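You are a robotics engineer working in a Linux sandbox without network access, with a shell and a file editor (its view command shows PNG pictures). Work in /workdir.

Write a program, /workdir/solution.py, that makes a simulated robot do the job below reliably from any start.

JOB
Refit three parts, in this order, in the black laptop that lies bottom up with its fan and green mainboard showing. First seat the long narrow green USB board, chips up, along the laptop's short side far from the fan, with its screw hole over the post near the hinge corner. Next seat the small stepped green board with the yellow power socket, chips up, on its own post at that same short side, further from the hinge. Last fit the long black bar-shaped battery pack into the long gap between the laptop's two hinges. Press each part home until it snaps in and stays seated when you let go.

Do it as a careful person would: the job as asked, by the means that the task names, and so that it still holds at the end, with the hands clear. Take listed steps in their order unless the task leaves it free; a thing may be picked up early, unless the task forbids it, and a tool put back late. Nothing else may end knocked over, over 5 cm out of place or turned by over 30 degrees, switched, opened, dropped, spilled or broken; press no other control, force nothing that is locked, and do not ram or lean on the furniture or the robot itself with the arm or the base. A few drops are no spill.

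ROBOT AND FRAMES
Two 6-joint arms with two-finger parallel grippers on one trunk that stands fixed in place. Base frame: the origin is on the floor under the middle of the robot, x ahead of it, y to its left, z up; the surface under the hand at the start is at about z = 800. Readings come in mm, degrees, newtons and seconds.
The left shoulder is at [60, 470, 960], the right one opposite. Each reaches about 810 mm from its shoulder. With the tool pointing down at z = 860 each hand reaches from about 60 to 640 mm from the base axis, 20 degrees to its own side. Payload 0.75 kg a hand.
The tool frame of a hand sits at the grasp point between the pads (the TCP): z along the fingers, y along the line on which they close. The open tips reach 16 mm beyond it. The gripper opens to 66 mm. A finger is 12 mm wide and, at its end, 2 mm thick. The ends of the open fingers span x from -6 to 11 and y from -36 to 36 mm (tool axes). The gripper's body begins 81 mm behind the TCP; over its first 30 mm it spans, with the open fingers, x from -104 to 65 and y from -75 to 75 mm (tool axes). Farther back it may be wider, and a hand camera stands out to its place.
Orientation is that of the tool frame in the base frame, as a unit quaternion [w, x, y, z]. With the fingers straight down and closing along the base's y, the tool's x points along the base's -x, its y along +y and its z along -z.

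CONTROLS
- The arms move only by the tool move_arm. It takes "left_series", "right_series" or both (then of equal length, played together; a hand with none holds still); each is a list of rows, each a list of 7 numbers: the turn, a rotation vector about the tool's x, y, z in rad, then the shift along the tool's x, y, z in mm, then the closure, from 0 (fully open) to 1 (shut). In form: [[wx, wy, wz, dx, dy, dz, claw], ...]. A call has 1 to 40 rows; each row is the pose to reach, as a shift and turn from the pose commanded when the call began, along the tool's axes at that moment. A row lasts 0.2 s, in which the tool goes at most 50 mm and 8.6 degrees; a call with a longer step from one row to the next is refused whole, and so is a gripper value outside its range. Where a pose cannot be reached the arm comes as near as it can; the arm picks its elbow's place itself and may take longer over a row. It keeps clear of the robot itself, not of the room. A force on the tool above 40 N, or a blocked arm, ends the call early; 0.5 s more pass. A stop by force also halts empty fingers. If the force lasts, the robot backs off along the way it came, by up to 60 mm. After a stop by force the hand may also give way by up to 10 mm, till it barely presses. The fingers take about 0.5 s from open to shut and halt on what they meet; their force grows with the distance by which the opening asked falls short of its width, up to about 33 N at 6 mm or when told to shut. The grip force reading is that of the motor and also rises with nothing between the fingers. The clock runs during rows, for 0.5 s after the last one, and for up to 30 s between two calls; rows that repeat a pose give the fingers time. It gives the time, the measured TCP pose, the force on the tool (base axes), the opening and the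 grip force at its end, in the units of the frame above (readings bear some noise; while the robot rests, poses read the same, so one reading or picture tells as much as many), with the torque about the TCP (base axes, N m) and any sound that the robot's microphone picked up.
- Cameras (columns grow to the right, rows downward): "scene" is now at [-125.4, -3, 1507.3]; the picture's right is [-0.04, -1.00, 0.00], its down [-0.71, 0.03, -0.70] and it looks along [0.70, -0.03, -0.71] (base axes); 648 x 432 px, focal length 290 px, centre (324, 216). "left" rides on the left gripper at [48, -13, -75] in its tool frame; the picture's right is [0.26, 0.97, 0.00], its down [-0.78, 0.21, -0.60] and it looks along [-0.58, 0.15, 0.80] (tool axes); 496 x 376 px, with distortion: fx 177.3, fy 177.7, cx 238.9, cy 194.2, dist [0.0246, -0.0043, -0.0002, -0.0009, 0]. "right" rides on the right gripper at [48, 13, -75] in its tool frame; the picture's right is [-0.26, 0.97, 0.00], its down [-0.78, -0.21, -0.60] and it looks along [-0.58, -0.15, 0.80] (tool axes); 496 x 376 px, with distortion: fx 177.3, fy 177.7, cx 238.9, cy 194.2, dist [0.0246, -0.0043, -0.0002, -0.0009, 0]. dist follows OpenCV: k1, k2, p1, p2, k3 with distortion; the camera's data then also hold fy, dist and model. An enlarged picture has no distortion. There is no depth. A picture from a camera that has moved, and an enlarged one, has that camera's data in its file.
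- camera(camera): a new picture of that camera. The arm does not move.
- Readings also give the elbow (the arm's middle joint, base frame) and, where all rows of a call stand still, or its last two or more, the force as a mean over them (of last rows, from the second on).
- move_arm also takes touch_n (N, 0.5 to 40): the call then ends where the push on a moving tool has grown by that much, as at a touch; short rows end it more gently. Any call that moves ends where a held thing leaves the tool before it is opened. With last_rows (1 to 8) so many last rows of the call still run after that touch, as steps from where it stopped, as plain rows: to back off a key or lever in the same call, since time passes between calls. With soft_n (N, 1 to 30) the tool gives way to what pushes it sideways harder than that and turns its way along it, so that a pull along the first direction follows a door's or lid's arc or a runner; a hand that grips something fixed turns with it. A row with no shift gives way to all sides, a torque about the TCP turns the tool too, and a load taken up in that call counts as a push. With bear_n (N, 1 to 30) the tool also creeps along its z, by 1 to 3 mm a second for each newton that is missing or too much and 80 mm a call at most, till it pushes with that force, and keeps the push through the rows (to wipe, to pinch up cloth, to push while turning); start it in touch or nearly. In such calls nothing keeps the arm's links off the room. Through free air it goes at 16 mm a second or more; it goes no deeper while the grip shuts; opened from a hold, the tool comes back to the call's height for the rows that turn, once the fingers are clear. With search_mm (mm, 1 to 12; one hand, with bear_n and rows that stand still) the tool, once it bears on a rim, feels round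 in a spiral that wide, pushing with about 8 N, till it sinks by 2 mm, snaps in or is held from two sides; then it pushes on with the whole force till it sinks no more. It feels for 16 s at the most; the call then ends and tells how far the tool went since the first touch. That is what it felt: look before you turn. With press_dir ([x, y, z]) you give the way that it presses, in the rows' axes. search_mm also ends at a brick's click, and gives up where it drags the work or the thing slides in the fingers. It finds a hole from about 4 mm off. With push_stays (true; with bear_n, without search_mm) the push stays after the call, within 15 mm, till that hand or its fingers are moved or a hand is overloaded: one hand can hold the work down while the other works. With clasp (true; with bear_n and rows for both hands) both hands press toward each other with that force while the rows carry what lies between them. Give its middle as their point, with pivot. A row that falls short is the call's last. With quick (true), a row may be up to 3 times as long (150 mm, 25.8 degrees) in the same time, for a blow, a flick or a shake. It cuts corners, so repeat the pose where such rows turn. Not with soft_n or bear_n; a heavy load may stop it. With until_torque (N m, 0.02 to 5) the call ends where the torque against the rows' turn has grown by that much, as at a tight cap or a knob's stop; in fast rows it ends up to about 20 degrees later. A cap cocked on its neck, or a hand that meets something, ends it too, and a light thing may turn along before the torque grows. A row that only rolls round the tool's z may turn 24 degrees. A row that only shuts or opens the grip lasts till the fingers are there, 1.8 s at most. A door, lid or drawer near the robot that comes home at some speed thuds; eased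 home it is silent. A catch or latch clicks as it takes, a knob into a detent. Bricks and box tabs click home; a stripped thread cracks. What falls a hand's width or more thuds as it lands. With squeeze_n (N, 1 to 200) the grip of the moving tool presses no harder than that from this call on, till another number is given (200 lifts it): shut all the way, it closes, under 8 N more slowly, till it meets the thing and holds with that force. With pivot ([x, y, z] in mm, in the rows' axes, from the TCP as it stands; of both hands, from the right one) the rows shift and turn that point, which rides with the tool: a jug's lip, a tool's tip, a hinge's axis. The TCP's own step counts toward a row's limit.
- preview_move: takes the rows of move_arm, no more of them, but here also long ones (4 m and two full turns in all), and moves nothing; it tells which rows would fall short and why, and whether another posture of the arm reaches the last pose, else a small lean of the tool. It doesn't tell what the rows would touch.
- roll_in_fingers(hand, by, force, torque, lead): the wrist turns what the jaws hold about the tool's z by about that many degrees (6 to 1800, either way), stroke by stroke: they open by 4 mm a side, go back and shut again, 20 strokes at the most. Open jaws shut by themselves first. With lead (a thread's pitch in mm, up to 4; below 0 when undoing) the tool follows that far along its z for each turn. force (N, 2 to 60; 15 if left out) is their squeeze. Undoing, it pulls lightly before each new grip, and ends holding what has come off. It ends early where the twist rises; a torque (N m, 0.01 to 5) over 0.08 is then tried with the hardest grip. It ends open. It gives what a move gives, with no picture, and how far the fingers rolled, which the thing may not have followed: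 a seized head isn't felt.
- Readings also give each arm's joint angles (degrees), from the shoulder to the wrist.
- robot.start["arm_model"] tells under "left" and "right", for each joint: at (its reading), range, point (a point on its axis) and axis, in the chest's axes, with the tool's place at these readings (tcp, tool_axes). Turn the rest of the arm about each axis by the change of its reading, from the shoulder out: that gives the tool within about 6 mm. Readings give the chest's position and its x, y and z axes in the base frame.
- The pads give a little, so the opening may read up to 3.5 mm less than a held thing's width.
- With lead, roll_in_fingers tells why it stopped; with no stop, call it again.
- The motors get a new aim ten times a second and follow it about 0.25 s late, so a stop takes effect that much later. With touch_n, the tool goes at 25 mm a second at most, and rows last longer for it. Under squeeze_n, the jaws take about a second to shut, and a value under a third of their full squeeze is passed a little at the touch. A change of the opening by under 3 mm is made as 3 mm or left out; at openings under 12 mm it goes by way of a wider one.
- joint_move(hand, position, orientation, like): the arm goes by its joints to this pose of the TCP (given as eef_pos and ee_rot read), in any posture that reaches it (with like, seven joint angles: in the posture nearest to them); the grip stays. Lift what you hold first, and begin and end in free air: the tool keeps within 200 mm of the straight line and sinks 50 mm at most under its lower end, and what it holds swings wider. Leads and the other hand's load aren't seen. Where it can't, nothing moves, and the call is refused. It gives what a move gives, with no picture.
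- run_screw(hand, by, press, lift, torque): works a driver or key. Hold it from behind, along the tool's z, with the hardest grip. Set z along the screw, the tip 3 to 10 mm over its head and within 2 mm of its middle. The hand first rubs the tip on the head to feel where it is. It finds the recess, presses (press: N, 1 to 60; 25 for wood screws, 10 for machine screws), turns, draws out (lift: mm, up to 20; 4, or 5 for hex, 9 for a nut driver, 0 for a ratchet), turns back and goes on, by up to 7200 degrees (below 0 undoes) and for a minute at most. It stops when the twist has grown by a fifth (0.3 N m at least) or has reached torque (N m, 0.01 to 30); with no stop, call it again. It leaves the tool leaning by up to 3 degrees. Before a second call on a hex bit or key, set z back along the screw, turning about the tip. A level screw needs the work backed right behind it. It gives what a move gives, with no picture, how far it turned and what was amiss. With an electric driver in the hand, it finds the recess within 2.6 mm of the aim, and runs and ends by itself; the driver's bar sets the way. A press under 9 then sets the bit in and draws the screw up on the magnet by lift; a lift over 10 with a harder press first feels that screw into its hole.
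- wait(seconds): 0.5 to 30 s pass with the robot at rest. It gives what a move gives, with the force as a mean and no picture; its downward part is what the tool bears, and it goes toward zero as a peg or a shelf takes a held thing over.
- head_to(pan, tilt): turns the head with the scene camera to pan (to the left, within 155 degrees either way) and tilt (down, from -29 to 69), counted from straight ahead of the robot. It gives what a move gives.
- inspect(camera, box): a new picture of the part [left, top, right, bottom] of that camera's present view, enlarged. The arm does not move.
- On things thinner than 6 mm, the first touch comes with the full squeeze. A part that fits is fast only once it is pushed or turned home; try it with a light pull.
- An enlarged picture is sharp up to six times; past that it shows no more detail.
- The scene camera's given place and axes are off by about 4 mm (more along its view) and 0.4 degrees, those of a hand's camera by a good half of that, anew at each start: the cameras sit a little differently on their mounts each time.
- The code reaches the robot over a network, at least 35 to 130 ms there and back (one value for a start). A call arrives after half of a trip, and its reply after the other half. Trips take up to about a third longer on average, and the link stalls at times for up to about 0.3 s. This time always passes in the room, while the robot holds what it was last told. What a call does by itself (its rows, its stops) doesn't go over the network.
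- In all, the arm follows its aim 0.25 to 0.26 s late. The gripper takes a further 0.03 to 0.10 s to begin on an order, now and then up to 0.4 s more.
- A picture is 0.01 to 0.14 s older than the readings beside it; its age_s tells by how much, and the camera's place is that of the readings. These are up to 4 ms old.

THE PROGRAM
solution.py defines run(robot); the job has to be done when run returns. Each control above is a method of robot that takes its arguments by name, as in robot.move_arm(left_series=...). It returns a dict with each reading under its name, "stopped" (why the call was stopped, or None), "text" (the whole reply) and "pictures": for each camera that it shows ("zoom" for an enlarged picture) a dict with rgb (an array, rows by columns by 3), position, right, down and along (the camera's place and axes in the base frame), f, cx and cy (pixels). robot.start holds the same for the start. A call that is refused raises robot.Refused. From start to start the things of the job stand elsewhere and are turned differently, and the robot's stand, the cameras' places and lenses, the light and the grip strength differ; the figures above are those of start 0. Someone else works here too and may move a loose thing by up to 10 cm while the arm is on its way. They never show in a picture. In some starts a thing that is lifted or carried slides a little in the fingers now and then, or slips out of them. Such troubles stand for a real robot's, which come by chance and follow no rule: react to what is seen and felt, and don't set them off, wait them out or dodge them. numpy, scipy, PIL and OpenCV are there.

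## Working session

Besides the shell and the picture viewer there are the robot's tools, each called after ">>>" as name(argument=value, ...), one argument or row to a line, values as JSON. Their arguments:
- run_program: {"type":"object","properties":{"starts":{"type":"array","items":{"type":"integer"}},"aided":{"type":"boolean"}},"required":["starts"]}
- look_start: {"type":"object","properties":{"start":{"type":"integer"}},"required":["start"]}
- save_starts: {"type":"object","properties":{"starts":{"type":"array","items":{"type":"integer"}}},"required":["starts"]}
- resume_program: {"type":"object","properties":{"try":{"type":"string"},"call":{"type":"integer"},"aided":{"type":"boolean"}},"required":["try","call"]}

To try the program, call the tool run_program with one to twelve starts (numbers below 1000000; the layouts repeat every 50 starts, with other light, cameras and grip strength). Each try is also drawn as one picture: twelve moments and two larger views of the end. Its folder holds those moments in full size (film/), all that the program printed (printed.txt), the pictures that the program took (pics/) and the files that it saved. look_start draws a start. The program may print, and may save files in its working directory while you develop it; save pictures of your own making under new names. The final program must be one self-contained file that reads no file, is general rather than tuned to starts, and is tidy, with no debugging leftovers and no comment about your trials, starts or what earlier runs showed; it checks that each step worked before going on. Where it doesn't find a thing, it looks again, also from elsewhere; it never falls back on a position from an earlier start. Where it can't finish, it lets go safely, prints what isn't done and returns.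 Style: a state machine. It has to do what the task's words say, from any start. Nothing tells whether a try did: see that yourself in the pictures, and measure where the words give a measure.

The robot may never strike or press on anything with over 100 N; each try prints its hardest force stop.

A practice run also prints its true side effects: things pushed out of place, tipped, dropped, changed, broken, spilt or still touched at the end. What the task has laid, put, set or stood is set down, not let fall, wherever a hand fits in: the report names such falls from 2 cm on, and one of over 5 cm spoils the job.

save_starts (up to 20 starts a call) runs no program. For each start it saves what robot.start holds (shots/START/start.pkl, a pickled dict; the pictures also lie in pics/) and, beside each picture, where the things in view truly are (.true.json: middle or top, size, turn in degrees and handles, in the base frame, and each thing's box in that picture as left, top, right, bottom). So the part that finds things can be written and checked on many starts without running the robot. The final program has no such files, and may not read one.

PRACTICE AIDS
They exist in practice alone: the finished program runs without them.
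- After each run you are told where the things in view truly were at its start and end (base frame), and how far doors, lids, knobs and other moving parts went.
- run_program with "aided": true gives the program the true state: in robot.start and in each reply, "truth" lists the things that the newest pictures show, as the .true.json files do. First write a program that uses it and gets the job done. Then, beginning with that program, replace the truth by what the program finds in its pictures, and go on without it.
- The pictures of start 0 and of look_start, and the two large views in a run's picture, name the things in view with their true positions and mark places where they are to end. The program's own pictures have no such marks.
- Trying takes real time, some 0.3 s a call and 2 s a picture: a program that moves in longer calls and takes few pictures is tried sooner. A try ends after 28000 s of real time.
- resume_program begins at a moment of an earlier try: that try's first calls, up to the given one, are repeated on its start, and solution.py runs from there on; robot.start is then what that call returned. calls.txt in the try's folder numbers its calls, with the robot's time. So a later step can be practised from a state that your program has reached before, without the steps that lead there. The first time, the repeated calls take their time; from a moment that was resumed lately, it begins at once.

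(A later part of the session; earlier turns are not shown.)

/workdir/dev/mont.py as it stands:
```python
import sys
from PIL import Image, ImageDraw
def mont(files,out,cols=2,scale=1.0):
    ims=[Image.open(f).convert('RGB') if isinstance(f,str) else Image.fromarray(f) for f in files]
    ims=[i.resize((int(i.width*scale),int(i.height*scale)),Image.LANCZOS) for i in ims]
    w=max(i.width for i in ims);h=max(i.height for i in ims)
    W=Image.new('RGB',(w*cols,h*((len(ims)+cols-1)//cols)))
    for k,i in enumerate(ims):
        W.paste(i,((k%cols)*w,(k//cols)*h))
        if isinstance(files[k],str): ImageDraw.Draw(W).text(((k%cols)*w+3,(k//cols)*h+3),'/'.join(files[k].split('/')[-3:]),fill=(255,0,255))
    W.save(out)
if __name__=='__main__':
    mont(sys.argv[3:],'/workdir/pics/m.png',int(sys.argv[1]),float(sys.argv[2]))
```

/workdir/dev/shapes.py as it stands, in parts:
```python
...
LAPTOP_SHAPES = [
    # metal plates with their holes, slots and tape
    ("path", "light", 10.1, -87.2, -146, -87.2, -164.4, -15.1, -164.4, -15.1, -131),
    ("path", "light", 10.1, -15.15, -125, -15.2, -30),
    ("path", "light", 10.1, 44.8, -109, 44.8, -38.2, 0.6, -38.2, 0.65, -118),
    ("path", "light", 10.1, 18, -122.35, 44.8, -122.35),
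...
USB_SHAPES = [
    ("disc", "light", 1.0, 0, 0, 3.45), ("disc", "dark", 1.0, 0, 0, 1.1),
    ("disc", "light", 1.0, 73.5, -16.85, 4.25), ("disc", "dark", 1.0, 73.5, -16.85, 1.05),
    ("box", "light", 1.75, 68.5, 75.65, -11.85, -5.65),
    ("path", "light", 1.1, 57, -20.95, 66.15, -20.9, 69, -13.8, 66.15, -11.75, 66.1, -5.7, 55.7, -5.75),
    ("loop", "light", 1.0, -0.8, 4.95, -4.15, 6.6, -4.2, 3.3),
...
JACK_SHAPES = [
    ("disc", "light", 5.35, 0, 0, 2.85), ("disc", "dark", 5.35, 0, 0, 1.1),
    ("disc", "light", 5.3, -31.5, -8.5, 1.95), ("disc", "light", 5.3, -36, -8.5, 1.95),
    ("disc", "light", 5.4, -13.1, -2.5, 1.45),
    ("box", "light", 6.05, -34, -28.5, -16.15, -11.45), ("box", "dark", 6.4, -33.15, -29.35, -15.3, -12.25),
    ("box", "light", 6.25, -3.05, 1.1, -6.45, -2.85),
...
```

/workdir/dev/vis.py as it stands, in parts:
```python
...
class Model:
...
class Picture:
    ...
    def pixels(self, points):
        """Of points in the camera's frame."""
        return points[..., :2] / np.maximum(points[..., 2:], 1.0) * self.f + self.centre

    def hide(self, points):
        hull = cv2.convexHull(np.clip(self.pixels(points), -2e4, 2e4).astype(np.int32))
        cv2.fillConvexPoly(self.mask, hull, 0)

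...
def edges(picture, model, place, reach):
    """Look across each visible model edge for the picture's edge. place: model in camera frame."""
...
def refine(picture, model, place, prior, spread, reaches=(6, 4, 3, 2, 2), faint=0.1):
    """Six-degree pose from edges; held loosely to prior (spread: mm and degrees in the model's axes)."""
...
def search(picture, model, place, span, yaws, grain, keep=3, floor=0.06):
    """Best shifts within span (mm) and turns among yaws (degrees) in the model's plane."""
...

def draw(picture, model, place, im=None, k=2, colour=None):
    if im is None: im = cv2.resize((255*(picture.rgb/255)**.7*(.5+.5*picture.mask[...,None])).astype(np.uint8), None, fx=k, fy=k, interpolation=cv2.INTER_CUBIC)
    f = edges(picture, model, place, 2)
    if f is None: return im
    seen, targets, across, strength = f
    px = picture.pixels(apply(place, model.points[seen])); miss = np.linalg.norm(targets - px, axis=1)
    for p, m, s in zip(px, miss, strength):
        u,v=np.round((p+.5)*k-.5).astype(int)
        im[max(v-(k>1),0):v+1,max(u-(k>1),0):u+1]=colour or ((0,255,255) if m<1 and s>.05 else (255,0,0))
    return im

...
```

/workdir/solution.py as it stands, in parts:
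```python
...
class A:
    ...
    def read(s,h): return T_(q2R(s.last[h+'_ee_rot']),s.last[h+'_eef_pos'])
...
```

View /workdir/pics/m.png

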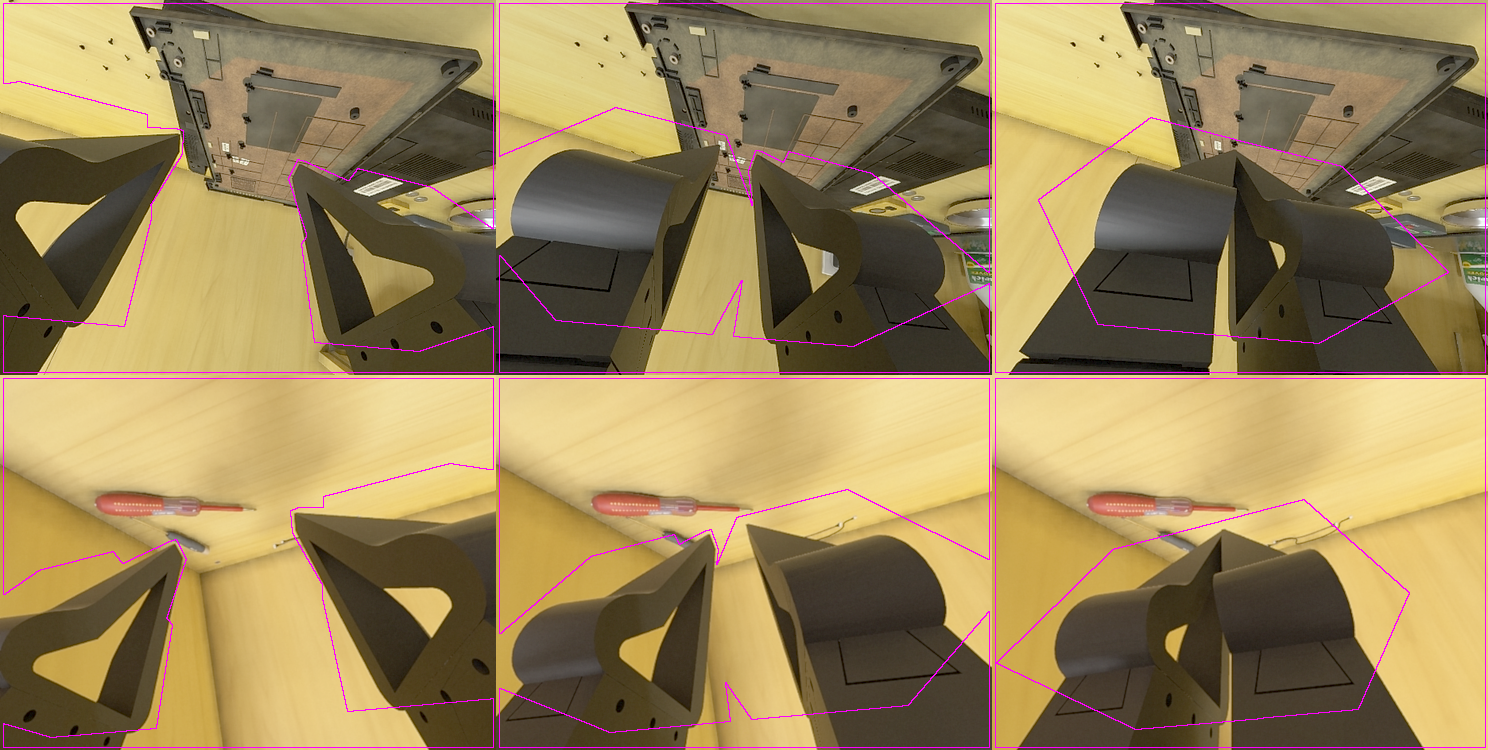

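```bash
mkdir -p /workdir/src; cd /workdir; cat > src/a_head.py <<'E'
import cv2
import numpy as np
from scipy.spatial.transform import Rotation

inv = np.linalg.inv


def rot(vector):
    return Rotation.from_rotvec(vector).as_matrix()


def rotvec(frame):
    return Rotation.from_matrix(frame[:3, :3]).as_rotvec()


def pose(position=(0, 0, 0), turn=np.eye(3)):
    frame = np.eye(4)
    frame[:3, :3], frame[:3, 3] = turn, position
    return frame


def flat(x, y, z, yaw=0.0):
    return pose((x, y, z), rot((0, 0, np.radians(yaw))))


def tilt(about_x, about_y):
    return pose(turn=rot(np.radians((about_x, 0, 0))) @ rot(np.radians((0, about_y, 0))))


def apply(frame, points):
    return np.asarray(points, float) @ frame[:3, :3].T + frame[:3, 3]


def heading(frame):
    return np.degrees(np.arctan2(frame[1, 0], frame[0, 0]))


def angle(frame):
    return np.degrees(np.linalg.norm(rotvec(frame)))


def blend(start, end, share):
    turn = start[:3, :3] @ rot(share * rotvec(inv(start) @ end))
    return pose(start[:3, 3] + share * (end[:3, 3] - start[:3, 3]), turn)


E
cp dev/shapes.py src/b_shapes.py
python3 - <<'E'
s=open('/workdir/dev/vis.py').read()
s=s[s.index('TONES ='):]
s=s[:s.index('def draw(')]
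open('/workdir/src/c_vision.py','w').write('\n\n'+s)
E
cat >> src/c_vision.py <<'E'

class Fingers:
    """Outline of the open fingertips as the hand's camera sees it, in tool axes."""

    def __init__(self, opening):
        y = opening / 2
        lines = np.array([[(9.97, y + 6.92, 4), (7.5, y + 1.89, 16)], [(7.5, y, 16), (-2.5, y, 16)],
                          [(-2.5, y, 16), (-9.26, y + 1.8, -4)]])
        lines = np.vstack([lines, lines[:, ::-1] * (1, -1, 1)])
        share = np.linspace(0.05, 0.95, 24)[:, None]
        self.points = np.vstack([a + share * (b - a) for a, b in lines])
        self.tangents = np.repeat([(b - a) / np.linalg.norm(b - a) for a, b in lines], len(share), axis=0)
        self.channel, self.sign = np.zeros(len(self.points), int), -np.ones(len(self.points))
        self.centre = self.points.mean(axis=0)


FINGER_HULLS = (
    [(x, y, 16.5) for x in (-3.3, 8.3) for y in (-0.7, 2.6)] + [(x, y, -35) for x in (-21, 19) for y in (3, 25)],
    [(x, y, z) for x in (-21, 22) for y in (2, 29) for z in (-31, -62)],
    [(x, y, z) for x in (-30, 10) for y in (2, 33) for z in (-50, -85)])
E
cat > src/d_arm.py <<'E'


class Arm:
    """One arm: kinematics, moves that lead the joints' friction, and the hand's camera."""

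    JOINTS = [0, 1, 3, 4, 5, 6]
    FRICTION = np.radians([0.14, 1.3, 0.45, 0.18, 0.22, 0.1])
    WEIGHTS = np.array([1, 1, 1, 200, 200, 200.0])

    def __init__(self, robot, side):
        self.robot, self.side = robot, side
        start = robot.start
        model, chest = start["arm_model"][side], np.array(start["chest position"])
        self.zero, self.limits = np.radians(model["at"])[self.JOINTS], np.radians(model["range"])[self.JOINTS]
        self.pivots = np.array(model["point"])[self.JOINTS] + chest
        self.axes = np.array(model["axis"])[self.JOINTS]
        self.axes /= np.linalg.norm(self.axes, axis=1)[:, None]
        self.home = pose(model["tcp"] + chest, Rotation.from_matrix(np.transpose(model["tool_axes"])).as_matrix())
        self.note(start)
        self.aim, self.closure = self.joints.copy(), 0.0
        self.lead = np.array([-self.FRICTION, self.FRICTION])
        self.lens = start["pictures"][side]
        self.eye = inv(self.pose) @ Picture(self.lens).camera

    def forward(self, joints):
        frame, pivots, axes = np.eye(4), [], []
        for pivot, axis, turn in zip(self.pivots, self.axes, rot(self.axes * (joints - self.zero)[:, None])):
            pivots.append(apply(frame, pivot))
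            axes.append(frame[:3, :3] @ axis)
            frame = frame @ pose(pivot - turn @ pivot, turn)
        frame = frame @ self.home
        return frame, np.vstack([np.cross(axes, frame[:3, 3] - np.array(pivots)).T, np.transpose(axes)])

    def solve(self, target, joints, rounds=40):
        """Joint angles for a tool pose, and how far they miss it."""
        for _ in range(rounds):
            frame, jacobian = self.forward(joints)
            miss = np.r_[target[:3, 3] - frame[:3, 3], rotvec(target @ inv(frame))] * self.WEIGHTS
            if np.abs(miss).max() < 0.01:
                break
            jacobian *= self.WEIGHTS[:, None]
            step = np.linalg.solve(jacobian.T @ jacobian + np.eye(6) * (1 + 0.05 * miss @ miss), jacobian.T @ miss)
            joints = np.clip(joints + step, *self.limits.T)
        return joints, np.linalg.norm(miss)

    def note(self, reply):
        self.reply = reply
        self.opening = reply[self.side + "_grip_width"]
        joints = np.radians(reply[self.side + "_joint angles"])[self.JOINTS]
        frame, jacobian = self.forward(joints)
        self.joints = joints + np.linalg.pinv(jacobian[:3]) @ (reply[self.side + "_eef_pos"] - frame[:3, 3])
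        self.pose = self.forward(self.joints)[0]

    def send(self, aims, rest=1, **options):
        """Command a series of joint angles."""
        poses = [self.forward(self.aim)[0]]
        for aim in aims:
            last, target = poses[-1], self.forward(aim)[0]
            step = inv(last) @ target
            count = int(max(np.linalg.norm(step[:3, 3]) / 45, angle(step) / 8)) + 1
            poses += [blend(last, target, (k + 1) / count) for k in range(count)]
        poses += poses[-1:] * rest
        for first in range(0, len(poses) - 1, 40):
            steps = [inv(poses[first]) @ target for target in poses[first + 1:first + 41]]
            rows = [[*map(float, rotvec(step)), *map(float, step[:3, 3]), float(self.closure)] for step in steps]
            self.note(self.robot.move_arm(**{self.side + "_series": rows}, **options))
            if self.reply["stopped"]:
                self.aim = self.joints + self.lead.mean(axis=0)
                return False
        self.aim = aims[-1]
        return True

    def move(self, target, step=30.0, least=0.0004, **options):
        """Go straight to a tool pose."""
        change = inv(self.pose) @ target
        count = int(max(np.linalg.norm(change[:3, 3]) / step, angle(change) / min(7, step))) + 1
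        joints, lead, way, aims = self.joints, self.aim - self.joints, np.zeros(6), []
        turned = joints
        for k in range(count):
            joints, miss = self.solve(blend(self.pose, target, (k + 1) / count), joints)
            if miss > 1:
                raise Trouble("out of reach")
            moving = np.abs(joints - turned) > least
            way = np.where(moving, np.sign(joints - turned), way)
            turned = np.where(moving, joints, turned)
            aims.append(np.where(way == 0, self.aim, joints + np.where(way > 0, self.lead[1], self.lead[0])))
        before = self.joints
        if not self.send(aims, **options):
            return False
        surprise = self.aim - self.joints - np.where(way > 0, self.lead[1], self.lead[0])
        far = np.abs(self.joints - before) > 0.02
        self.lead += surprise * np.array([(way < 0) | far, (way > 0) | far])
        return True

    def settle(self, target, across=0.4, height=1.5, tries=8):
        for count in range(tries):
            miss = target[:3, 3] - self.pose[:3, 3]
            if np.hypot(*miss[:2]) < across and abs(miss[2]) < height and angle(inv(self.pose) @ target) < 0.8:
                break
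            self.move(target)
        return count

    def grip(self, opening, rest=4, **options):
        self.closure = 1 - opening / 66
        self.send([self.aim], rest, **options)

    def look(self, point, zoom):
        """An enlarged picture round a point of the base frame, the fingers masked."""
        lens = self.lens
        rows, columns = lens["rgb"].shape[:2]
        x, y, z = apply(inv(self.pose @ self.eye), point)
        half = np.array([columns, rows]) / zoom / 2
        middle = np.array([x, y]) / max(z, 1) * lens["f"] + (lens["cx"], lens["cy"])
        middle = np.clip(middle, half, (columns, rows) - half)
        box = [int(v) for v in (*(middle - half), *(middle + half))]
        picture = Picture(self.robot.inspect(camera=self.side, box=box)["pictures"]["zoom"])
        picture.camera = self.pose @ self.eye
        return picture

    def mask(self, picture):
        for hull in FINGER_HULLS:
            for side in (1, -1):
                picture.hide(apply(inv(self.eye), (np.array(hull) + (0, self.opening / 2, 0)) * (1, side, 1)))
        return picture

    def calibrate(self):
        """Find where the camera sits relative to the fingertips."""
        picture = self.look(apply(self.pose, (2.5, 0, 14)), 2.2)
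        nominal = inv(self.eye)
        fit = refine(picture, Fingers(self.opening), nominal, nominal, (3, 3, 3, 0.1, 0.1, 0.1), (24, 18, 12, 8, 5, 3, 2))
        if fit.share > 0.6:
            self.eye = inv(fit.place)
        return fit


class Trouble(Exception):
    pass
E
cat > src/x_debug.py <<'E'


import pickle, time
np.set_printoptions(suppress=True, precision=2, linewidth=200)
LOG=[]
def draw(picture, model, place, im=None, k=1, colour=None):
    if im is None: im = cv2.resize((255*(picture.rgb/255)**.7*(.6+.4*picture.mask[...,None])).astype(np.uint8), None, fx=k, fy=k, interpolation=cv2.INTER_CUBIC)
    f = edges(picture, model, place, 2)
    if f is None: return im
    seen, targets, across, strength = f
    px = picture.pixels(apply(place, model.points[seen])); miss = np.linalg.norm(targets - px, axis=1)
    for p, m, s in zip(px, miss, strength):
        u,v=np.round((p+.5)*k-.5).astype(int)
        im[max(v-(k>1),0):v+1,max(u-(k>1),0):u+1]=colour or ((0,255,255) if m<1 and s>.05 else (255,0,0))
    return im
def six(T): return np.r_[T[:3,3],np.degrees(rotvec(T))].round(2)
def keep(tag,picture,fits):
    im=None
    for m,f in fits: im=draw(picture,m,f.place,im)
    if im is None: im=picture.rgb.copy()
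    cv2.putText(im,f'{len(LOG)} {tag}',(4,14),0,.45,(255,0,255),1)
    cv2.imwrite(f'v{len(LOG):03d}.jpg',im[...,::-1],[1,92]); LOG.append(tag)
E
cat > src/exp1.py <<'E'

LAPTOP, USB, JACK = Model(LAPTOP_SHAPES, 2), Model(USB_SHAPES, 1), Model(JACK_SHAPES, .7)
TOE = pose((-2.5, 0, 16))
def hand(x, y, z, lean, roll=0):
    return pose((x, y, z)) @ tilt(roll, -lean) @ tilt(180, 0) @ inv(TOE)
def locate(pic, model, guess, span=0, spread=(8,8,8,4,4,4)):
    place = inv(pic.camera) @ guess
    fits=[]
    if not span:
        fits=[refine(pic, model, place, place, spread)]
    if not fits or fits[0].share<.5:
        fits+=[refine(pic, model, p, p, spread, (10,8,6,4,3,2,2)) for s,p in search(pic, model, place, span or 8, (-6,-3,0,3,6), 1.0 if model is LAPTOP else .6)]
    return max(fits,key=lambda f:f.share)
def truth(reply,name):
    for t in reply.get('truth',[]):
        if t['name']==name: return {k:t[k] for k in t if k not in('name','box','size')}
def run(robot):
    L,R=Arm(robot,'left'),Arm(robot,'right')
    T={t['name']:t for t in robot.start['truth']}
    lap=flat(*T['opened laptop']['centre'][:2],800,T['opened laptop']['yaw']+90)
    usb=flat(*T['usb board']['centre'][:2],800)@pose((-23,9,0))
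    L.move(flat(380,420,1000,180)@tilt(180,0)@tilt(0,-45))
    R.move(flat(400,-330,1000,180)@tilt(180,0)@tilt(0,-45))
    for a in (L,R):
        e=a.eye; f=a.calibrate(); print('cal',f.share,six(a.eye@inv(e)))
    R.move(flat(420,-200,980,100)@tilt(180,0))
    g=hand(-9,-18,0,35)
    def see(tag,model,W,span,zoom,pt=None):
        pic=R.mask(R.look(apply(W,model.centre if pt is None else pt),zoom)); f=locate(pic,model,W,span); W=pic.camera@f.place; keep(tag,pic,[(model,f)])
        return W,f
    R.move(usb@pose((0,0,60))@g); R.grip(30)
    usb,f=see('usb',USB,usb,25,1.6); print(f.share,six(usb))
    for z in (25,10,5):
        t=usb@pose((0,0,z))@g; n=R.settle(t); print('settle',n,R.pose[:3,3]-t[:3,3],np.degrees(R.lead).round(2).tolist())
        usb,f=see('usb',USB,usb,0,1.8); print(f.share,six(usb),'toe',six(inv(usb)@R.pose@inv(g)))
    for z in (3,1.5,0,-1.5):
        R.move(usb@pose((0,0,z))@g,step=1.5)
        u,f=see('down',USB,usb,0,1.8); print(z,f.share,'toe',six(inv(u)@R.pose@inv(g)),R.reply['right_wrist_force'])
        if (inv(u)@R.pose@inv(g))[2,3]<1.8: break
    R.grip(0,6); print(R.reply['text'])
    u,f=see('shut',USB,usb,0,1.8); print(f.share,'toe',six(inv(u)@R.pose@inv(g)))
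    held=inv(R.pose)@u
    R.move(pose((0,0,40))@R.pose,step=8)
    u,f=see('up',USB,R.pose@held,0,1.8); print(f.share,'toe',six(inv(u)@R.pose@inv(g)),R.opening)
E
cat src/{a_head,b_shapes,c_vision,d_arm,x_debug,exp1}.py > solution.py; python3 -c "
import solution as s,numpy as np
print((s.flat(0,0,0,180)@s.tilt(180,0)@s.tilt(0,-45)).round(2), s.hand(0,0,0,35).round(2))"
```

```text
[[-0.71  0.    0.71  0.  ]
 [ 0.    1.   -0.    0.  ]
 [-0.71  0.   -0.71  0.  ]
 [ 0.    0.    0.    1.  ]] [[ 0.82 -0.    0.57 -7.13]
 [ 0.   -1.   -0.    0.  ]
 [ 0.57  0.   -0.82 14.54]
 [ 0.    0.    0.    1.  ]]
```

>>> run_program(
  starts=[5],
  aided=true,
)

```text
start 5: the program crashed; ended at 9 s after 5 calls; force stops 0; side effects: none; picture: runs/007_start5/film.png
truly, at the start (base frame, mm): opened laptop middle [461.0, 73.0, 814.0], turned -101.0 degrees; laptop battery pack middle [283.0, 150.0, 809.0], turned -90.0 degrees; usb board middle [410.0, -149.0, 803.0], turned -90.0 degrees; cooling fan middle [449.0, 189.0, 814.0], turned to -0.0 degrees (shut 0.0, open 360.0); laptop lid middle [469.0, 71.0, 803.0], turned to -0.0 degrees (shut 0.0, open 135.0); power jack board middle [529.0, -142.0, 803.0], turned -90.0 degrees; clock battery middle [543.0, 224.0, 819.0], turned -101.0 degrees; wireless card middle [612.0, -298.0, 801.0], turned -78.0 degrees
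truly, at the end (base frame, mm): opened laptop middle [461.0, 73.0, 814.0], turned -101.0 degrees; usb board middle [410.0, -149.0, 803.0], turned -90.0 degrees; power jack board middle [529.0, -142.0, 803.0], turned -90.0 degrees; wireless card middle [612.0, -298.0, 801.0], turned -78.0 degrees; cooling fan middle [449.0, 189.0, 814.0], turned to -0.0 degrees (shut 0.0, open 360.0); clock battery middle [543.0, 224.0, 819.0], turned -101.0 degrees; laptop lid middle [469.0, 71.0, 803.0], turned to -0.0 degrees (shut 0.0, open 135.0); laptop battery pack middle [283.0, 150.0, 809.0], turned -90.0 degrees; dust brush middle [585.0, 675.0, 808.0], turned -86.0 degrees; red tester screwdriver middle [751.0, -388.0, 811.0], turned -123.0 degrees; left top drawer middle [419.0, 652.0, 635.0], slid to 0.0 (shut 0.0, open 360.0); old laptop middle [781.0, 529.0, 823.0], turned -85.0 degrees; bottom cover middle [794.0, 481.0, 843.0], turned -165.0 degrees
truly, parts that move: cooling fan turns from 0 (shut) to 360 (open) degrees: -0 at the start, -0 to -0 on the way, -0 at the end; laptop lid turns from 0 (shut) to 135 (open) degrees: -0 at the start, -0 to -0 on the way, -0 at the end; left top drawer slides from 0 (shut) to 360 (open) mm: 0 at the start, 0 to 0 on the way, 0 at the end
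cal 0.6438130531352422 [-2.44  0.91 -1.48 -0.03 -0.01  0.03]
cal 0.9575224469589243 [-1.79  1.92  0.98 -0.11 -0.    0.18]
Traceback (most recent call last):
  File "solution.py", line 494, in run
    R.move(usb@pose((0,0,60))@g); R.grip(30)
    ~~~~~~^^^^^^^^^^^^^^^^^^^^^^
  File "solution.py", line 386, in move
    raise Trouble("out of reach")
<run_path>.Trouble: out of reach
```

```bash
cd /workdir; python3 - <<'E'
s=open('src/d_arm.py').read()
old=s[s.index("    def move(self"):s.index("    def settle(")]
new='''    def follow(self, path, least=0.0004, **options):
        """Lead the joints along a series of angles, and learn how far they trail."""
        before, turned, way, aims = self.joints, self.joints, np.zeros(6), []
        for joints in path:
            moving = np.abs(joints - turned) > least
            way, turned = np.where(moving, np.sign(joints - turned), way), np.where(moving, joints, turned)
            aims.append(np.where(way == 0, self.aim, joints + np.where(way > 0, self.lead[1], self.lead[0])))
        if not self.send(aims, **options):
            return False
        surprise = (self.aim - self.joints - np.where(way > 0, self.lead[1], self.lead[0])) * np.abs(way)
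        far = np.abs(self.joints - before) > 0.02
        self.lead += surprise * np.array([(way < 0) | far, (way > 0) | far])
        return True

    def move(self, target, step=30.0, **options):
        """Go straight to a tool pose."""
        change = inv(self.pose) @ target
        count = int(max(np.linalg.norm(change[:3, 3]) / step, angle(change) / min(7, step))) + 1
        path = [self.joints]
        for k in range(count):
            joints, miss = self.solve(blend(self.pose, target, (k + 1) / count), path[-1])
            if miss > 1:
                raise Trouble("out of reach")
            path.append(joints)
        return self.follow(path[1:], **options)

    def posture(self, target):
        """Elbow-up joint angles for a tool pose, or None."""
        x, y = target[:2, 3] - self.pivots[1, :2]
        waist = np.arctan2(y, x) * self.axes[0, 2]
        for roll in (0, -2.2, 2.2):
            joints, miss = self.solve(target, np.array([waist, 0.6, 1.3, 0, 1.1, roll]), 120)
            if miss < 1 and joints[4] > 0:
                return joints

    def swing(self, target):
        """Go through free air to a far or much turned tool pose."""
        goal = self.posture(target)
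        if goal is None:
            raise Trouble("out of reach")
        count = int(np.max(np.abs(goal - self.joints) / np.radians([4, 4, 4, 7, 7, 7]))) + 1
        return self.follow(np.linspace(self.joints, goal, count + 1)[1:])

'''
open('src/d_arm.py','w').write(s.replace(old,new))
s=open('src/exp1.py').read()
s=s.replace("R.move(flat(420,-200,980,100)@tilt(180,0))","R.swing(hand(400,-170,950,35))").replace("L.move(flat","L.swing(flat").replace("R.move(flat(400,-330","R.swing(flat(400,-330")
open('src/exp1.py','w').write(s)
E
cat > mk <<'E'
#!/bin/bash
cd /workdir; cat src/{a_head,b_shapes,c_vision,d_arm,x_debug}.py "$@" > solution.py; python3 -c "import solution"
E
chmod +x mk; ./mk src/exp1.py
```

```text
(no output)
```

>>> run_program(
  starts=[5],
  aided=true,
)

```text
start 5: the program ran to its end; ended at 31 s after 25 calls; force stops 0; side effects: io board is still touched; picture: runs/008_start5/film.png
truly, at the start (base frame, mm): opened laptop middle [461.0, 73.0, 814.0], turned -101.0 degrees; laptop battery pack middle [283.0, 150.0, 809.0], turned -90.0 degrees; usb board middle [410.0, -149.0, 803.0], turned -90.0 degrees; cooling fan middle [449.0, 189.0, 814.0], turned to -0.0 degrees (shut 0.0, open 360.0); laptop lid middle [469.0, 71.0, 803.0], turned to -0.0 degrees (shut 0.0, open 135.0); power jack board middle [529.0, -142.0, 803.0], turned -90.0 degrees; clock battery middle [543.0, 224.0, 819.0], turned -101.0 degrees; wireless card middle [612.0, -298.0, 801.0], turned -78.0 degrees
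truly, at the end (base frame, mm): opened laptop middle [461.0, 73.0, 814.0], turned -101.0 degrees; usb board middle [411.0, -152.0, 847.0], turned -88.0 degrees; grey aerial lead middle [447.0, -28.0, 811.0]; black aerial lead middle [442.0, -24.0, 811.0]; power jack board middle [529.0, -142.0, 803.0], turned -90.0 degrees; laptop lid middle [469.0, 71.0, 803.0], turned to -0.0 degrees (shut 0.0, open 135.0); wireless card middle [612.0, -298.0, 801.0], turned -78.0 degrees; cooling fan middle [449.0, 189.0, 814.0], turned to -0.0 degrees (shut 0.0, open 360.0); clock battery middle [543.0, 224.0, 819.0], turned -101.0 degrees; laptop battery pack middle [283.0, 150.0, 809.0], turned -90.0 degrees; dust brush middle [585.0, 675.0, 808.0], turned -86.0 degrees; left top drawer middle [419.0, 652.0, 635.0], slid to 0.0 (shut 0.0, open 360.0); old laptop middle [781.0, 529.0, 823.0], turned -85.0 degrees; red tester screwdriver middle [751.0, -388.0, 811.0], turned -123.0 degrees
truly, parts that move: cooling fan turns from 0 (shut) to 360 (open) degrees: -0 at the start, -0 to -0 on the way, -0 at the end; laptop lid turns from 0 (shut) to 135 (open) degrees: -0 at the start, -0 to -0 on the way, -0 at the end; left top drawer slides from 0 (shut) to 360 (open) mm: 0 at the start, 0 to 0 on the way, 0 at the end; right top drawer slides from 0 (shut) to 340 (open) mm: 0 at the start, 0 to 0 on the way, 0 at the end
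cal 0.6406797505168347 [-2.44  0.91 -1.47 -0.03 -0.01  0.03]
cal 0.9642777707869161 [-1.79  1.92  0.98 -0.11 -0.    0.18]
0.7347754709607205 [ 390.78 -147.01  799.81   -2.45   -0.3     1.31]
settle 1 [-0.14 -0.13  0.39] [[0.14, -1.82, -0.49, -0.26, -0.07, 0.29], [0.35, 0.78, 0.41, 0.1, 0.37, 0.49]]
0.7751825978451301 [ 391.04 -145.81  799.99   -2.21   -0.4     1.33] toe [-0.41 -1.13 25.25  0.02  0.08  0.09]
settle 1 [-0.35  0.02  0.19] [[0.14, -1.77, -0.49, -0.35, -0.1, 0.23], [0.32, 0.83, 0.39, 0.01, 0.34, 0.43]]
0.7773199402295139 [ 391.2  -145.04  799.84   -2.11   -0.42    1.35] toe [-0.49 -0.74 10.34 -0.03  0.05 -0.13]
settle 2 [ 0.05 -0.21 -0.62] [[0.04, -1.77, -0.49, -0.35, -0.25, 0.23], [0.32, 0.83, 0.39, 0.01, 0.34, 0.2]]
0.786136819526476 [ 391.19 -144.76  799.92   -2.16   -0.49    1.26] toe [ 0.12 -0.51  4.3   0.01 -0.05 -0.02]
3 0.7856098599447817 toe [ 0.02  1.78  3.79  0.19 -0.27  0.3 ] [-4.5, -8.0, 5.5]
1.5 0.780969715810223 toe [ 1.14  0.95  3.26  0.38 -0.34 -0.15] [-4.4, -5.7, 4.7]
0 0.7853733188173164 toe [-0.44 -0.03  0.68 -0.14 -0.12  0.12] [2.1, 4.7, 7.6]
t: 28.4
left_eef_pos: [376.0, 421.6, 1001.8]
left_ee_rot: [0.386, -0.003, 0.922, -0.006]
left_wrist_force: [3.0, -0.8, -1.4]
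left_mean force: [4.5, -1.03, -0.83]
left_moment: [-0.03, 0.05, 0.03]
left_grip_width: 66.0
left_grip_force: 0.1
left_joint angles: [15.0, -30.3, 0.0, 141.2, -23.1, 26.5, 32.0]
left_elbow: [-37.0, 495.9, 1249.1]
right_eef_pos: [375.3, -163.3, 815.7]
right_ee_rot: [0.016, 0.952, 0.018, 0.305]
right_wrist_force: [-0.3, 5.0, 8.9]
right_mean force: [0.85, 4.8, 9.54]
right_moment: [-0.33, -0.15, -0.37]
right_grip_width: 21.4
right_grip_force: 32.7
right_joint angles: [57.4, 24.3, 0.0, 116.1, -60.1, 35.4, -75.5]
right_elbow: [155.9, -320.0, 1209.0]
right joints allow a turn about the tool's z of: [250.0, -100.0]
chest position: [-0.1, -0.1, 960.1]
chest axes: [[1.0, 0.0, 0.0002], [0.0, 1.0, 0.0], [-0.0002, 0.0, 1.0]]
head pan, tilt: [-6.5, 52.1]
0.7768724262648781 toe [-0.43  2.32  0.06  0.55 -0.56 -2.01]
0.7625899703989993 toe [-0.47  2.33  0.18  0.58 -0.04 -2.03] 21.3
```

```bash
cd /workdir; python3 dev/mont.py 3 1 runs/008_start5/v00{0,3,6,7,8}.jpg $(ls runs/008_start5/pics/*zoom.png | head -1)
```

```text
(no output)
```

View /workdir/pics/m.png

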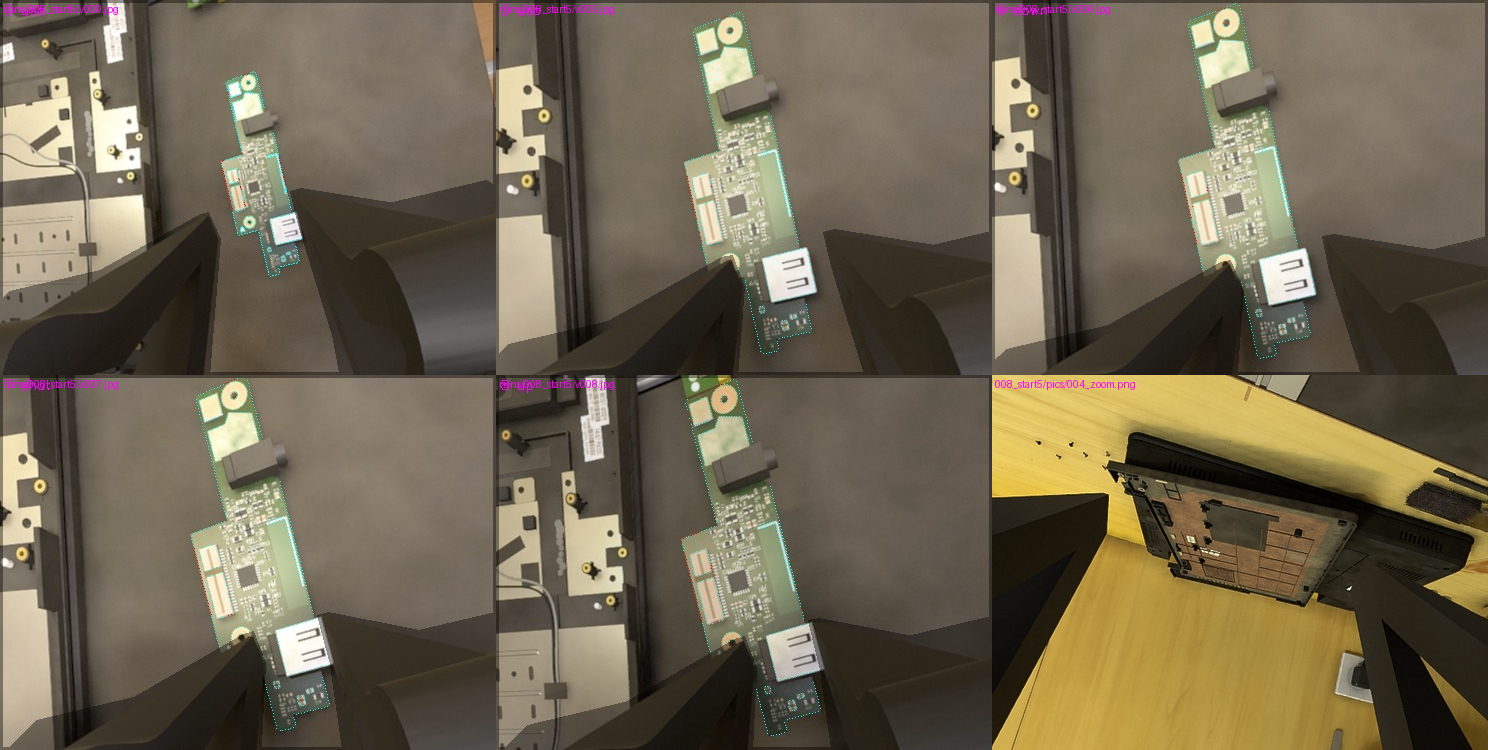

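```bash
cd /workdir; python3 - <<'E'
s=open('src/exp1.py').read()
s=s.replace("; print(R.reply['text'])","").replace("L.swing(flat(380,420,1000,180)@tilt(180,0)@tilt(0,-45))","L.swing(flat(430,380,1040,180)@tilt(180,0)@tilt(0,-55))").replace("R.swing(flat(400,-330,1000,180)@tilt(180,0)@tilt(0,-45))","R.swing(flat(430,-330,1040,180)@tilt(180,0)@tilt(0,-55))")
s=s.replace("; print('settle',n,R.pose[:3,3]-t[:3,3],np.degrees(R.lead).round(2).tolist())","")
s+='''    held=inv(R.pose)@u
    seat=flat(-78.15,-142.35,12.5)
    def both(tag,span=0,zoom=1.5):
        nonlocal lap,held
        pic=R.mask(R.look(apply(R.pose@held,(25,5,0)),zoom)); f=locate(pic,USB,R.pose@held,0,(2,2,2,2,2,2)); held=R.eye@f.place
        pic.hide(apply(f.place,[(x,y,z) for x in(-33,80) for y in(-28,9) for z in (0,5)]))
        fl=locate(pic,LAPTOP,lap,span); lap=pic.camera@fl.place; keep(tag,pic,[(USB,f),(LAPTOP,fl)])
        e=inv(lap@seat)@R.pose@held
        print(tag,'%.2f %.2f'%(f.share,fl.share),six(e),'held',six(g@held),R.reply['right_wrist_force'],R.opening,R.reply['stopped'],R.reply.get('sound'))
        return e
    R.move(lap@seat@pose((0,0,35))@inv(held)); both('hover',25,1.2)
    for z in (15,7,4):
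        R.settle(lap@seat@pose((0,0,z))@inv(held)); both('z%d'%z)
    for z in (2,0,-2,-4):
        R.move(lap@seat@pose((0,0,z))@inv(held),step=1.5); e=both('z%d'%z)
        if e[2,3]<.3: break
    for F in (8,16,25):
        d=list(map(float,R.pose[:3,:3].T@-lap[:3,2]))
        R.send([R.aim],10,bear_n=F,press_dir=d); both('F%d'%F); print([l for l in R.reply['text'].split('\\n') if not l.startswith(('left','chest','head','right_j','right_e'))])
    R.grip(27); both('open')
    R.move(pose((0,0,30))@R.pose,step=8)
    u,f=see('end',USB,lap@seat,0,1.5)
'''
open('src/exp1.py','w').write(s)
E
./mk src/exp1.py
```

```text
(no output)
```

>>> run_program(
  starts=[5],
  aided=true,
)

```text
start 5: the program ran to its end; ended at 77 s after 74 calls; force stops 1, the hardest at 40 N; side effects: none; picture: runs/009_start5/film.png
truly, at the start (base frame, mm): opened laptop middle [461.0, 73.0, 814.0], turned -101.0 degrees; laptop battery pack middle [283.0, 150.0, 809.0], turned -90.0 degrees; usb board middle [410.0, -149.0, 803.0], turned -90.0 degrees; cooling fan middle [449.0, 189.0, 814.0], turned to -0.0 degrees (shut 0.0, open 360.0); laptop lid middle [469.0, 71.0, 803.0], turned to -0.0 degrees (shut 0.0, open 135.0); power jack board middle [529.0, -142.0, 803.0], turned -90.0 degrees; clock battery middle [543.0, 224.0, 819.0], turned -101.0 degrees; wireless card middle [612.0, -298.0, 801.0], turned -78.0 degrees
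truly, at the end (base frame, mm): opened laptop middle [463.0, 76.0, 814.0], turned -101.0 degrees; usb board middle [381.0, -62.0, 815.0], turned -101.0 degrees; black aerial lead middle [444.0, -22.0, 811.0]; grey aerial lead middle [449.0, -26.0, 811.0]; black aerial plug middle [462.0, 28.0, 811.0], turned -75.0 degrees; grey aerial plug middle [469.0, 23.0, 811.0], turned -68.0 degrees; laptop lid middle [471.0, 74.0, 803.0], turned to -0.0 degrees (shut 0.0, open 135.0); power jack board middle [529.0, -142.0, 803.0], turned -90.0 degrees; laptop battery pack middle [283.0, 150.0, 809.0], turned -90.0 degrees; cooling fan middle [451.0, 191.0, 814.0], turned to 0.0 degrees (shut 0.0, open 360.0); clock battery middle [544.0, 227.0, 819.0], turned -101.0 degrees; wireless card middle [612.0, -298.0, 801.0], turned -78.0 degrees; nylon spudger middle [557.0, 670.0, 802.0], turned -89.0 degrees; dust brush middle [585.0, 675.0, 808.0], turned -86.0 degrees; bottom cover middle [794.0, 481.0, 843.0], turned -165.0 degrees; old laptop middle [781.0, 529.0, 823.0], turned -85.0 degrees
truly, parts that move: cooling fan turns from 0 (shut) to 360 (open) degrees: -0 at the start, -0 to -0 on the way, 0 at the end; laptop lid turns from 0 (shut) to 135 (open) degrees: -0 at the start, -0 to -0 on the way, -0 at the end; old laptop lid turns from 0 (shut) to 130 (open) degrees: -0 at the start, -0 to -0 on the way, -0 at the end; right top drawer slides from 0 (shut) to 340 (open) mm: 0 at the start, 0 to 0 on the way, 0 at the end
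-0.09  0.22] held [ 0.67 -2.65 -0.95 -2.22  2.57  0.16] [5.1, 14.1, -6.2] 21.2 None None
z7 0.70 0.94 [ 0.21 -0.35  7.41  0.3   0.18 -0.25] held [ 0.59 -2.72 -0.57 -2.03  2.75  0.18] [-4.5, -13.1, 5.2] 21.2 None None
z4 0.71 0.95 [-0.01 -0.27  3.23 -0.13  0.03  0.08] held [ 0.59 -2.76 -0.64 -2.07  2.74  0.23] [-4.0, -11.5, 4.6] 21.2 None None
z2 0.71 0.95 [ 0.01  0.11  1.65 -0.25  0.06  0.07] held [ 0.6  -2.76 -0.66 -2.13  2.74  0.23] [-5.5, -14.0, 4.6] 21.2 None None
z0 0.71 0.95 [ 0.2   0.69  1.82  0.28 -0.13 -0.17] held [ 0.57 -2.76 -0.56 -2.12  2.8   0.22] [-1.0, 3.4, 6.2] 21.2 None None
z-2 0.72 0.95 [ 0.12  0.79  1.88  0.37 -0.62  0.1 ] held [ 0.57 -2.76 -0.56 -2.11  2.8   0.2 ] [-2.8, 5.8, 12.1] 21.2 None None
z-4 0.71 0.95 [ 0.31  0.9   1.89  0.33 -0.44  0.07] held [ 0.56 -2.78 -0.54 -2.14  2.81  0.2 ] [-12.4, -17.4, 14.3] 21.3 None None
F8 0.71 0.95 [ 0.47  0.97  1.82  0.37 -0.46 -0.04] held [ 0.6  -2.77 -0.62 -2.14  2.79  0.16] [-7.8, -8.4, 13.1] 21.3 None None
['t: 67.8', 'right_wrist_force: [-7.8, -8.4, 13.1]', 'right_mean force: [-8.99, -10.21, 13.52]', 'right_moment: [-0.18, 0.06, -0.15]', 'right_grip_width: 21.3', 'right_grip_force: 33.1', "right joints allow a turn about the tool's z of: [240.0, -100.0]"]
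F16 0.71 0.95 [ 0.74  1.19  1.86  0.58 -0.55 -0.2 ] held [ 0.61 -2.78 -0.62 -2.1   2.79  0.11] [-11.9, -15.5, 19.8] 21.3 None None
['t: 70.8', 'right_wrist_force: [-11.9, -15.5, 19.8]', 'right_mean force: [-12.22, -13.59, 19.78]', 'right_moment: [-0.28, -0.02, -0.21]', 'right_grip_width: 21.3', 'right_grip_force: 33.4', "right joints allow a turn about the tool's z of: [240.0, -100.0]"]
F25 0.72 0.94 [ 0.74  0.98  2.24  0.98 -1.07 -0.58] held [ 0.61 -2.77 -0.64 -2.08  2.77  0.09] [-2.1, -5.1, 1.6] 21.2 stopped in row 8 (right hand): the force on the tool passed its limit at 40 N (the readings are from after the stop); the commanded pose is now the measured one None
['t: 73.0', 'right_wrist_force: [-2.1, -5.1, 1.6]', 'right_mean force: [-14.89, -16.53, 26.47]', 'right_moment: [0.2, 0.04, 0.14]', 'right_grip_width: 21.2', 'right_grip_force: 33.1', "right joints allow a turn about the tool's z of: [240.0, -100.0]", 'stops so far: 1, the hardest at 40 N', 'stopped in row 8 (right hand): the force on the tool passed its limit at 40 N (the readings are from after the stop); the commanded pose is now the measured one']
open 0.71 0.94 [ 0.01  0.35  0.51 -0.    0.18 -0.67] held [-0.5  -0.84 -2.95 -2.87  4.13  0.04] [-1.3, -5.4, 1.0] 27.2 None None
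```

```bash
cd /workdir; head -22 runs/009_start5/printed.txt | cut -c1-200; ls runs/009_start5/*.jpg | tail -1; python3 dev/mont.py 3 1 $(ls runs/009_start5/v*.jpg | tail -12 | sed -n '1p;4p;6p;10p;11p;12p')
```

```text
cal 0.9781470997279365 [-2.47  0.93 -1.73 -0.07 -0.    0.14]
cal 0.9698711530877837 [-1.8   1.93  0.97 -0.11 -0.    0.19]
0.7404277721760981 [ 390.71 -146.93  799.87   -2.38   -0.2     1.29]
0.780793746372798 [ 390.84 -145.46  799.45   -2.11   -0.39    1.32] toe [-0.11 -1.14 25.18 -0.25  0.27 -0.07]
0.7801909476075258 [ 391.22 -145.    799.44   -2.26   -0.49    1.3 ] toe [ 0.11 -0.72  9.62 -0.02  0.04 -0.03]
0.789590066730301 [ 391.05 -144.88  799.86   -2.21   -0.49    1.28] toe [ 0.02  0.01  4.63 -0.23 -0.17 -0.08]
3 0.7896216070221579 toe [-0.81  1.62  2.52  0.14  0.09  0.14] [-1.0, -0.4, 5.4]
1.5 0.7859159422042906 toe [0.03 0.86 1.83 0.14 0.05 0.33] [-0.8, 2.7, 5.8]
0 0.7874734835701862 toe [-0.06  0.41  0.77  0.09  0.06  0.13] [0.6, -3.4, 6.8]
0.7781038476821542 toe [-0.52  2.66 -0.3   0.45 -0.73 -0.34]
0.7682637320783395 toe [-0.54  2.64 -0.05  0.47 -0.55 -0.35] 21.3
hover 0.69 0.93 [-6.32  3.53 31.08  0.3   2.51 -1.81] held [ 0.63 -2.7  -0.78 -2.08  2.62  0.17] [-4.1, -14.7, 2.8] 21.2 None None
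z15 0.71 0.94 [ 0.46  1.01 16.08  0.04 -0.09  0.22] held [ 0.67 -2.65 -0.95 -2.22  2.57  0.16] [5.1, 14.1, -6.2] 21.2 None None
z7 0.70 0.94 [ 0.21 -0.35  7.41  0.3   0.18 -0.25] held [ 0.59 -2.72 -0.57 -2.03  2.75  0.18] [-4.5, -13.1, 5.2] 21.2 None None
z4 0.71 0.95 [-0.01 -0.27  3.23 -0.13  0.03  0.08] held [ 0.59 -2.76 -0.64 -2.07  2.74  0.23] [-4.0, -11.5, 4.6] 21.2 None None
z2 0.71 0.95 [ 0.01  0.11  1.65 -0.25  0.06  0.07] held [ 0.6  -2.76 -0.66 -2.13  2.74  0.23] [-5.5, -14.0, 4.6] 21.2 None None
z0 0.71 0.95 [ 0.2   0.69  1.82  0.28 -0.13 -0.17] held [ 0.57 -2.76 -0.56 -2.12  2.8   0.22] [-1.0, 3.4, 6.2] 21.2 None None
z-2 0.72 0.95 [ 0.12  0.79  1.88  0.37 -0.62  0.1 ] held [ 0.57 -2.76 -0.56 -2.11  2.8   0.2 ] [-2.8, 5.8, 12.1] 21.2 None None
z-4 0.71 0.95 [ 0.31  0.9   1.89  0.33 -0.44  0.07] held [ 0.56 -2.78 -0.54 -2.14  2.81  0.2 ] [-12.4, -17.4, 14.3] 21.3 None None
F8 0.71 0.95 [ 0.47  0.97  1.82  0.37 -0.46 -0.04] held [ 0.6  -2.77 -0.62 -2.14  2.79  0.16] [-7.8, -8.4, 13.1] 21.3 None None
['t: 67.8', 'right_wrist_force: [-7.8, -8.4, 13.1]', 'right_mean force: [-8.99, -10.21, 13.52]', 'right_moment: [-0.18, 0.06, -0.15]', 'right_grip_width: 21.3', 'right_grip_force: 33.1', "right joints
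F16 0.71 0.95 [ 0.74  1.19  1.86  0.58 -0.55 -0.2 ] held [ 0.61 -2.78 -0.62 -2.1   2.79  0.11] [-11.9, -15.5, 19.8] 21.3 None None
runs/009_start5/v021.jpg
```

View /workdir/pics/m.png

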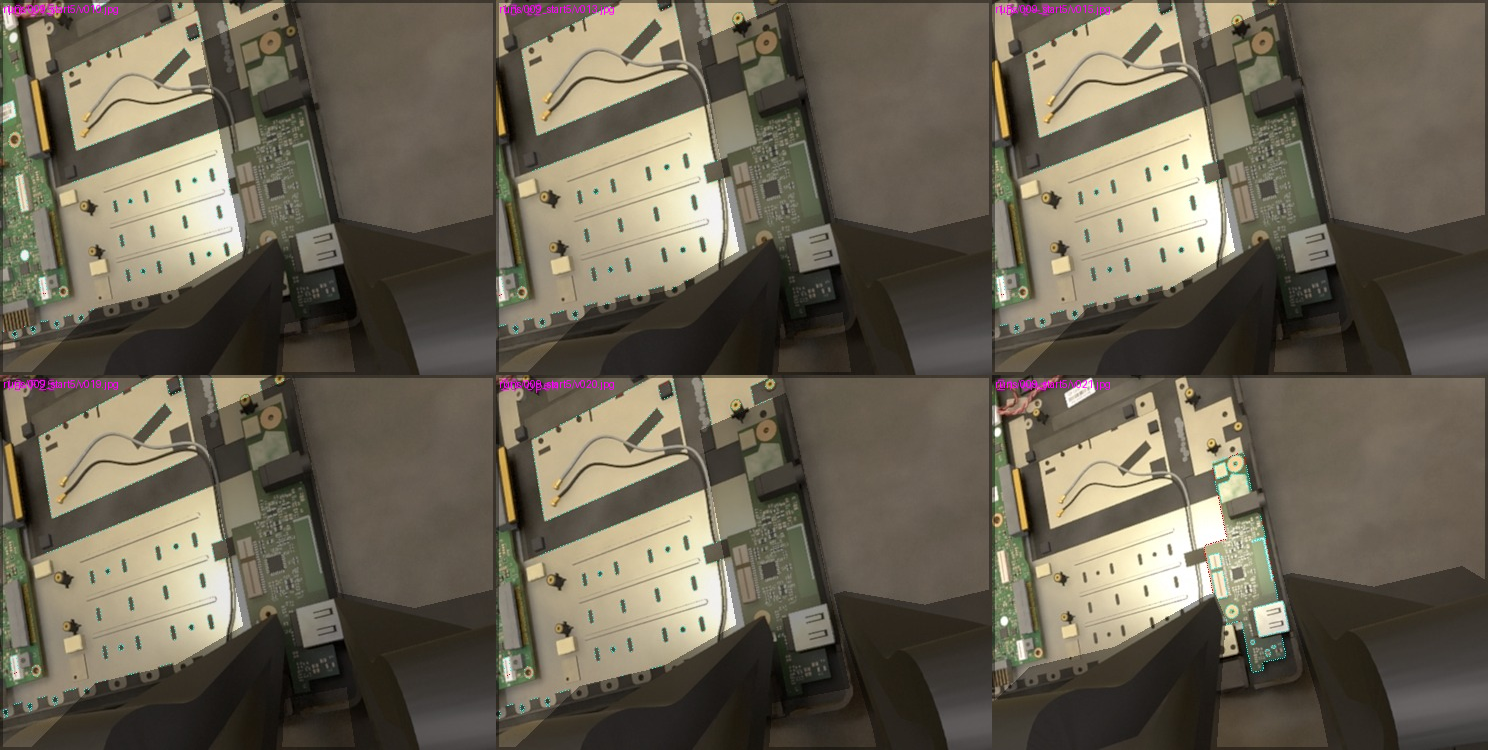

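```bash
cd /workdir; cat > src/exp2.py <<'E'

TOE = pose((-2.5, 0, 16))
def hand(x, y, z, lean, roll=0):
    return pose((x, y, z)) @ tilt(roll, -lean) @ tilt(180, 0) @ inv(TOE)
def run(robot):
    R=Arm(robot,'right'); log=[]
    def rec(tag):
        r=R.reply; log.append(dict(tag=tag,aim=R.aim.copy(),q=R.joints.copy(),F=r['right_mean force'],M=r['right_moment'],J=R.forward(R.joints)[1],t=r['t']))
    R.swing(hand(400,-200,950,35))
    for P in ((390,-90,870),(560,-20,880)):
        R.move(hand(*P,35)); R.grip(0)
        mid=R.joints+R.lead.mean(axis=0)
        R.send([mid],4); rec('mid')
        for j in range(6):
            for s in (1,0,-1,0):
                d=np.zeros(6); d[j]=s*R.FRICTION[j]*.8; R.send([mid+d],4); rec('j%d'%j)
    R.move(hand(380,-230,850,35)); R.move(hand(380,-230,812,35),step=8)
    for k in range(8):
        R.move(hand(380,-230,808-2*k,35),step=2,rest=3); rec('down'); print(R.pose[:3,3],R.reply['right_mean force'],np.degrees(R.aim-R.joints))
        if R.reply['stopped']: break
    pickle.dump(log,open('log.pkl','wb'))
E
./mk src/exp2.py
```

```text
(no output)
```

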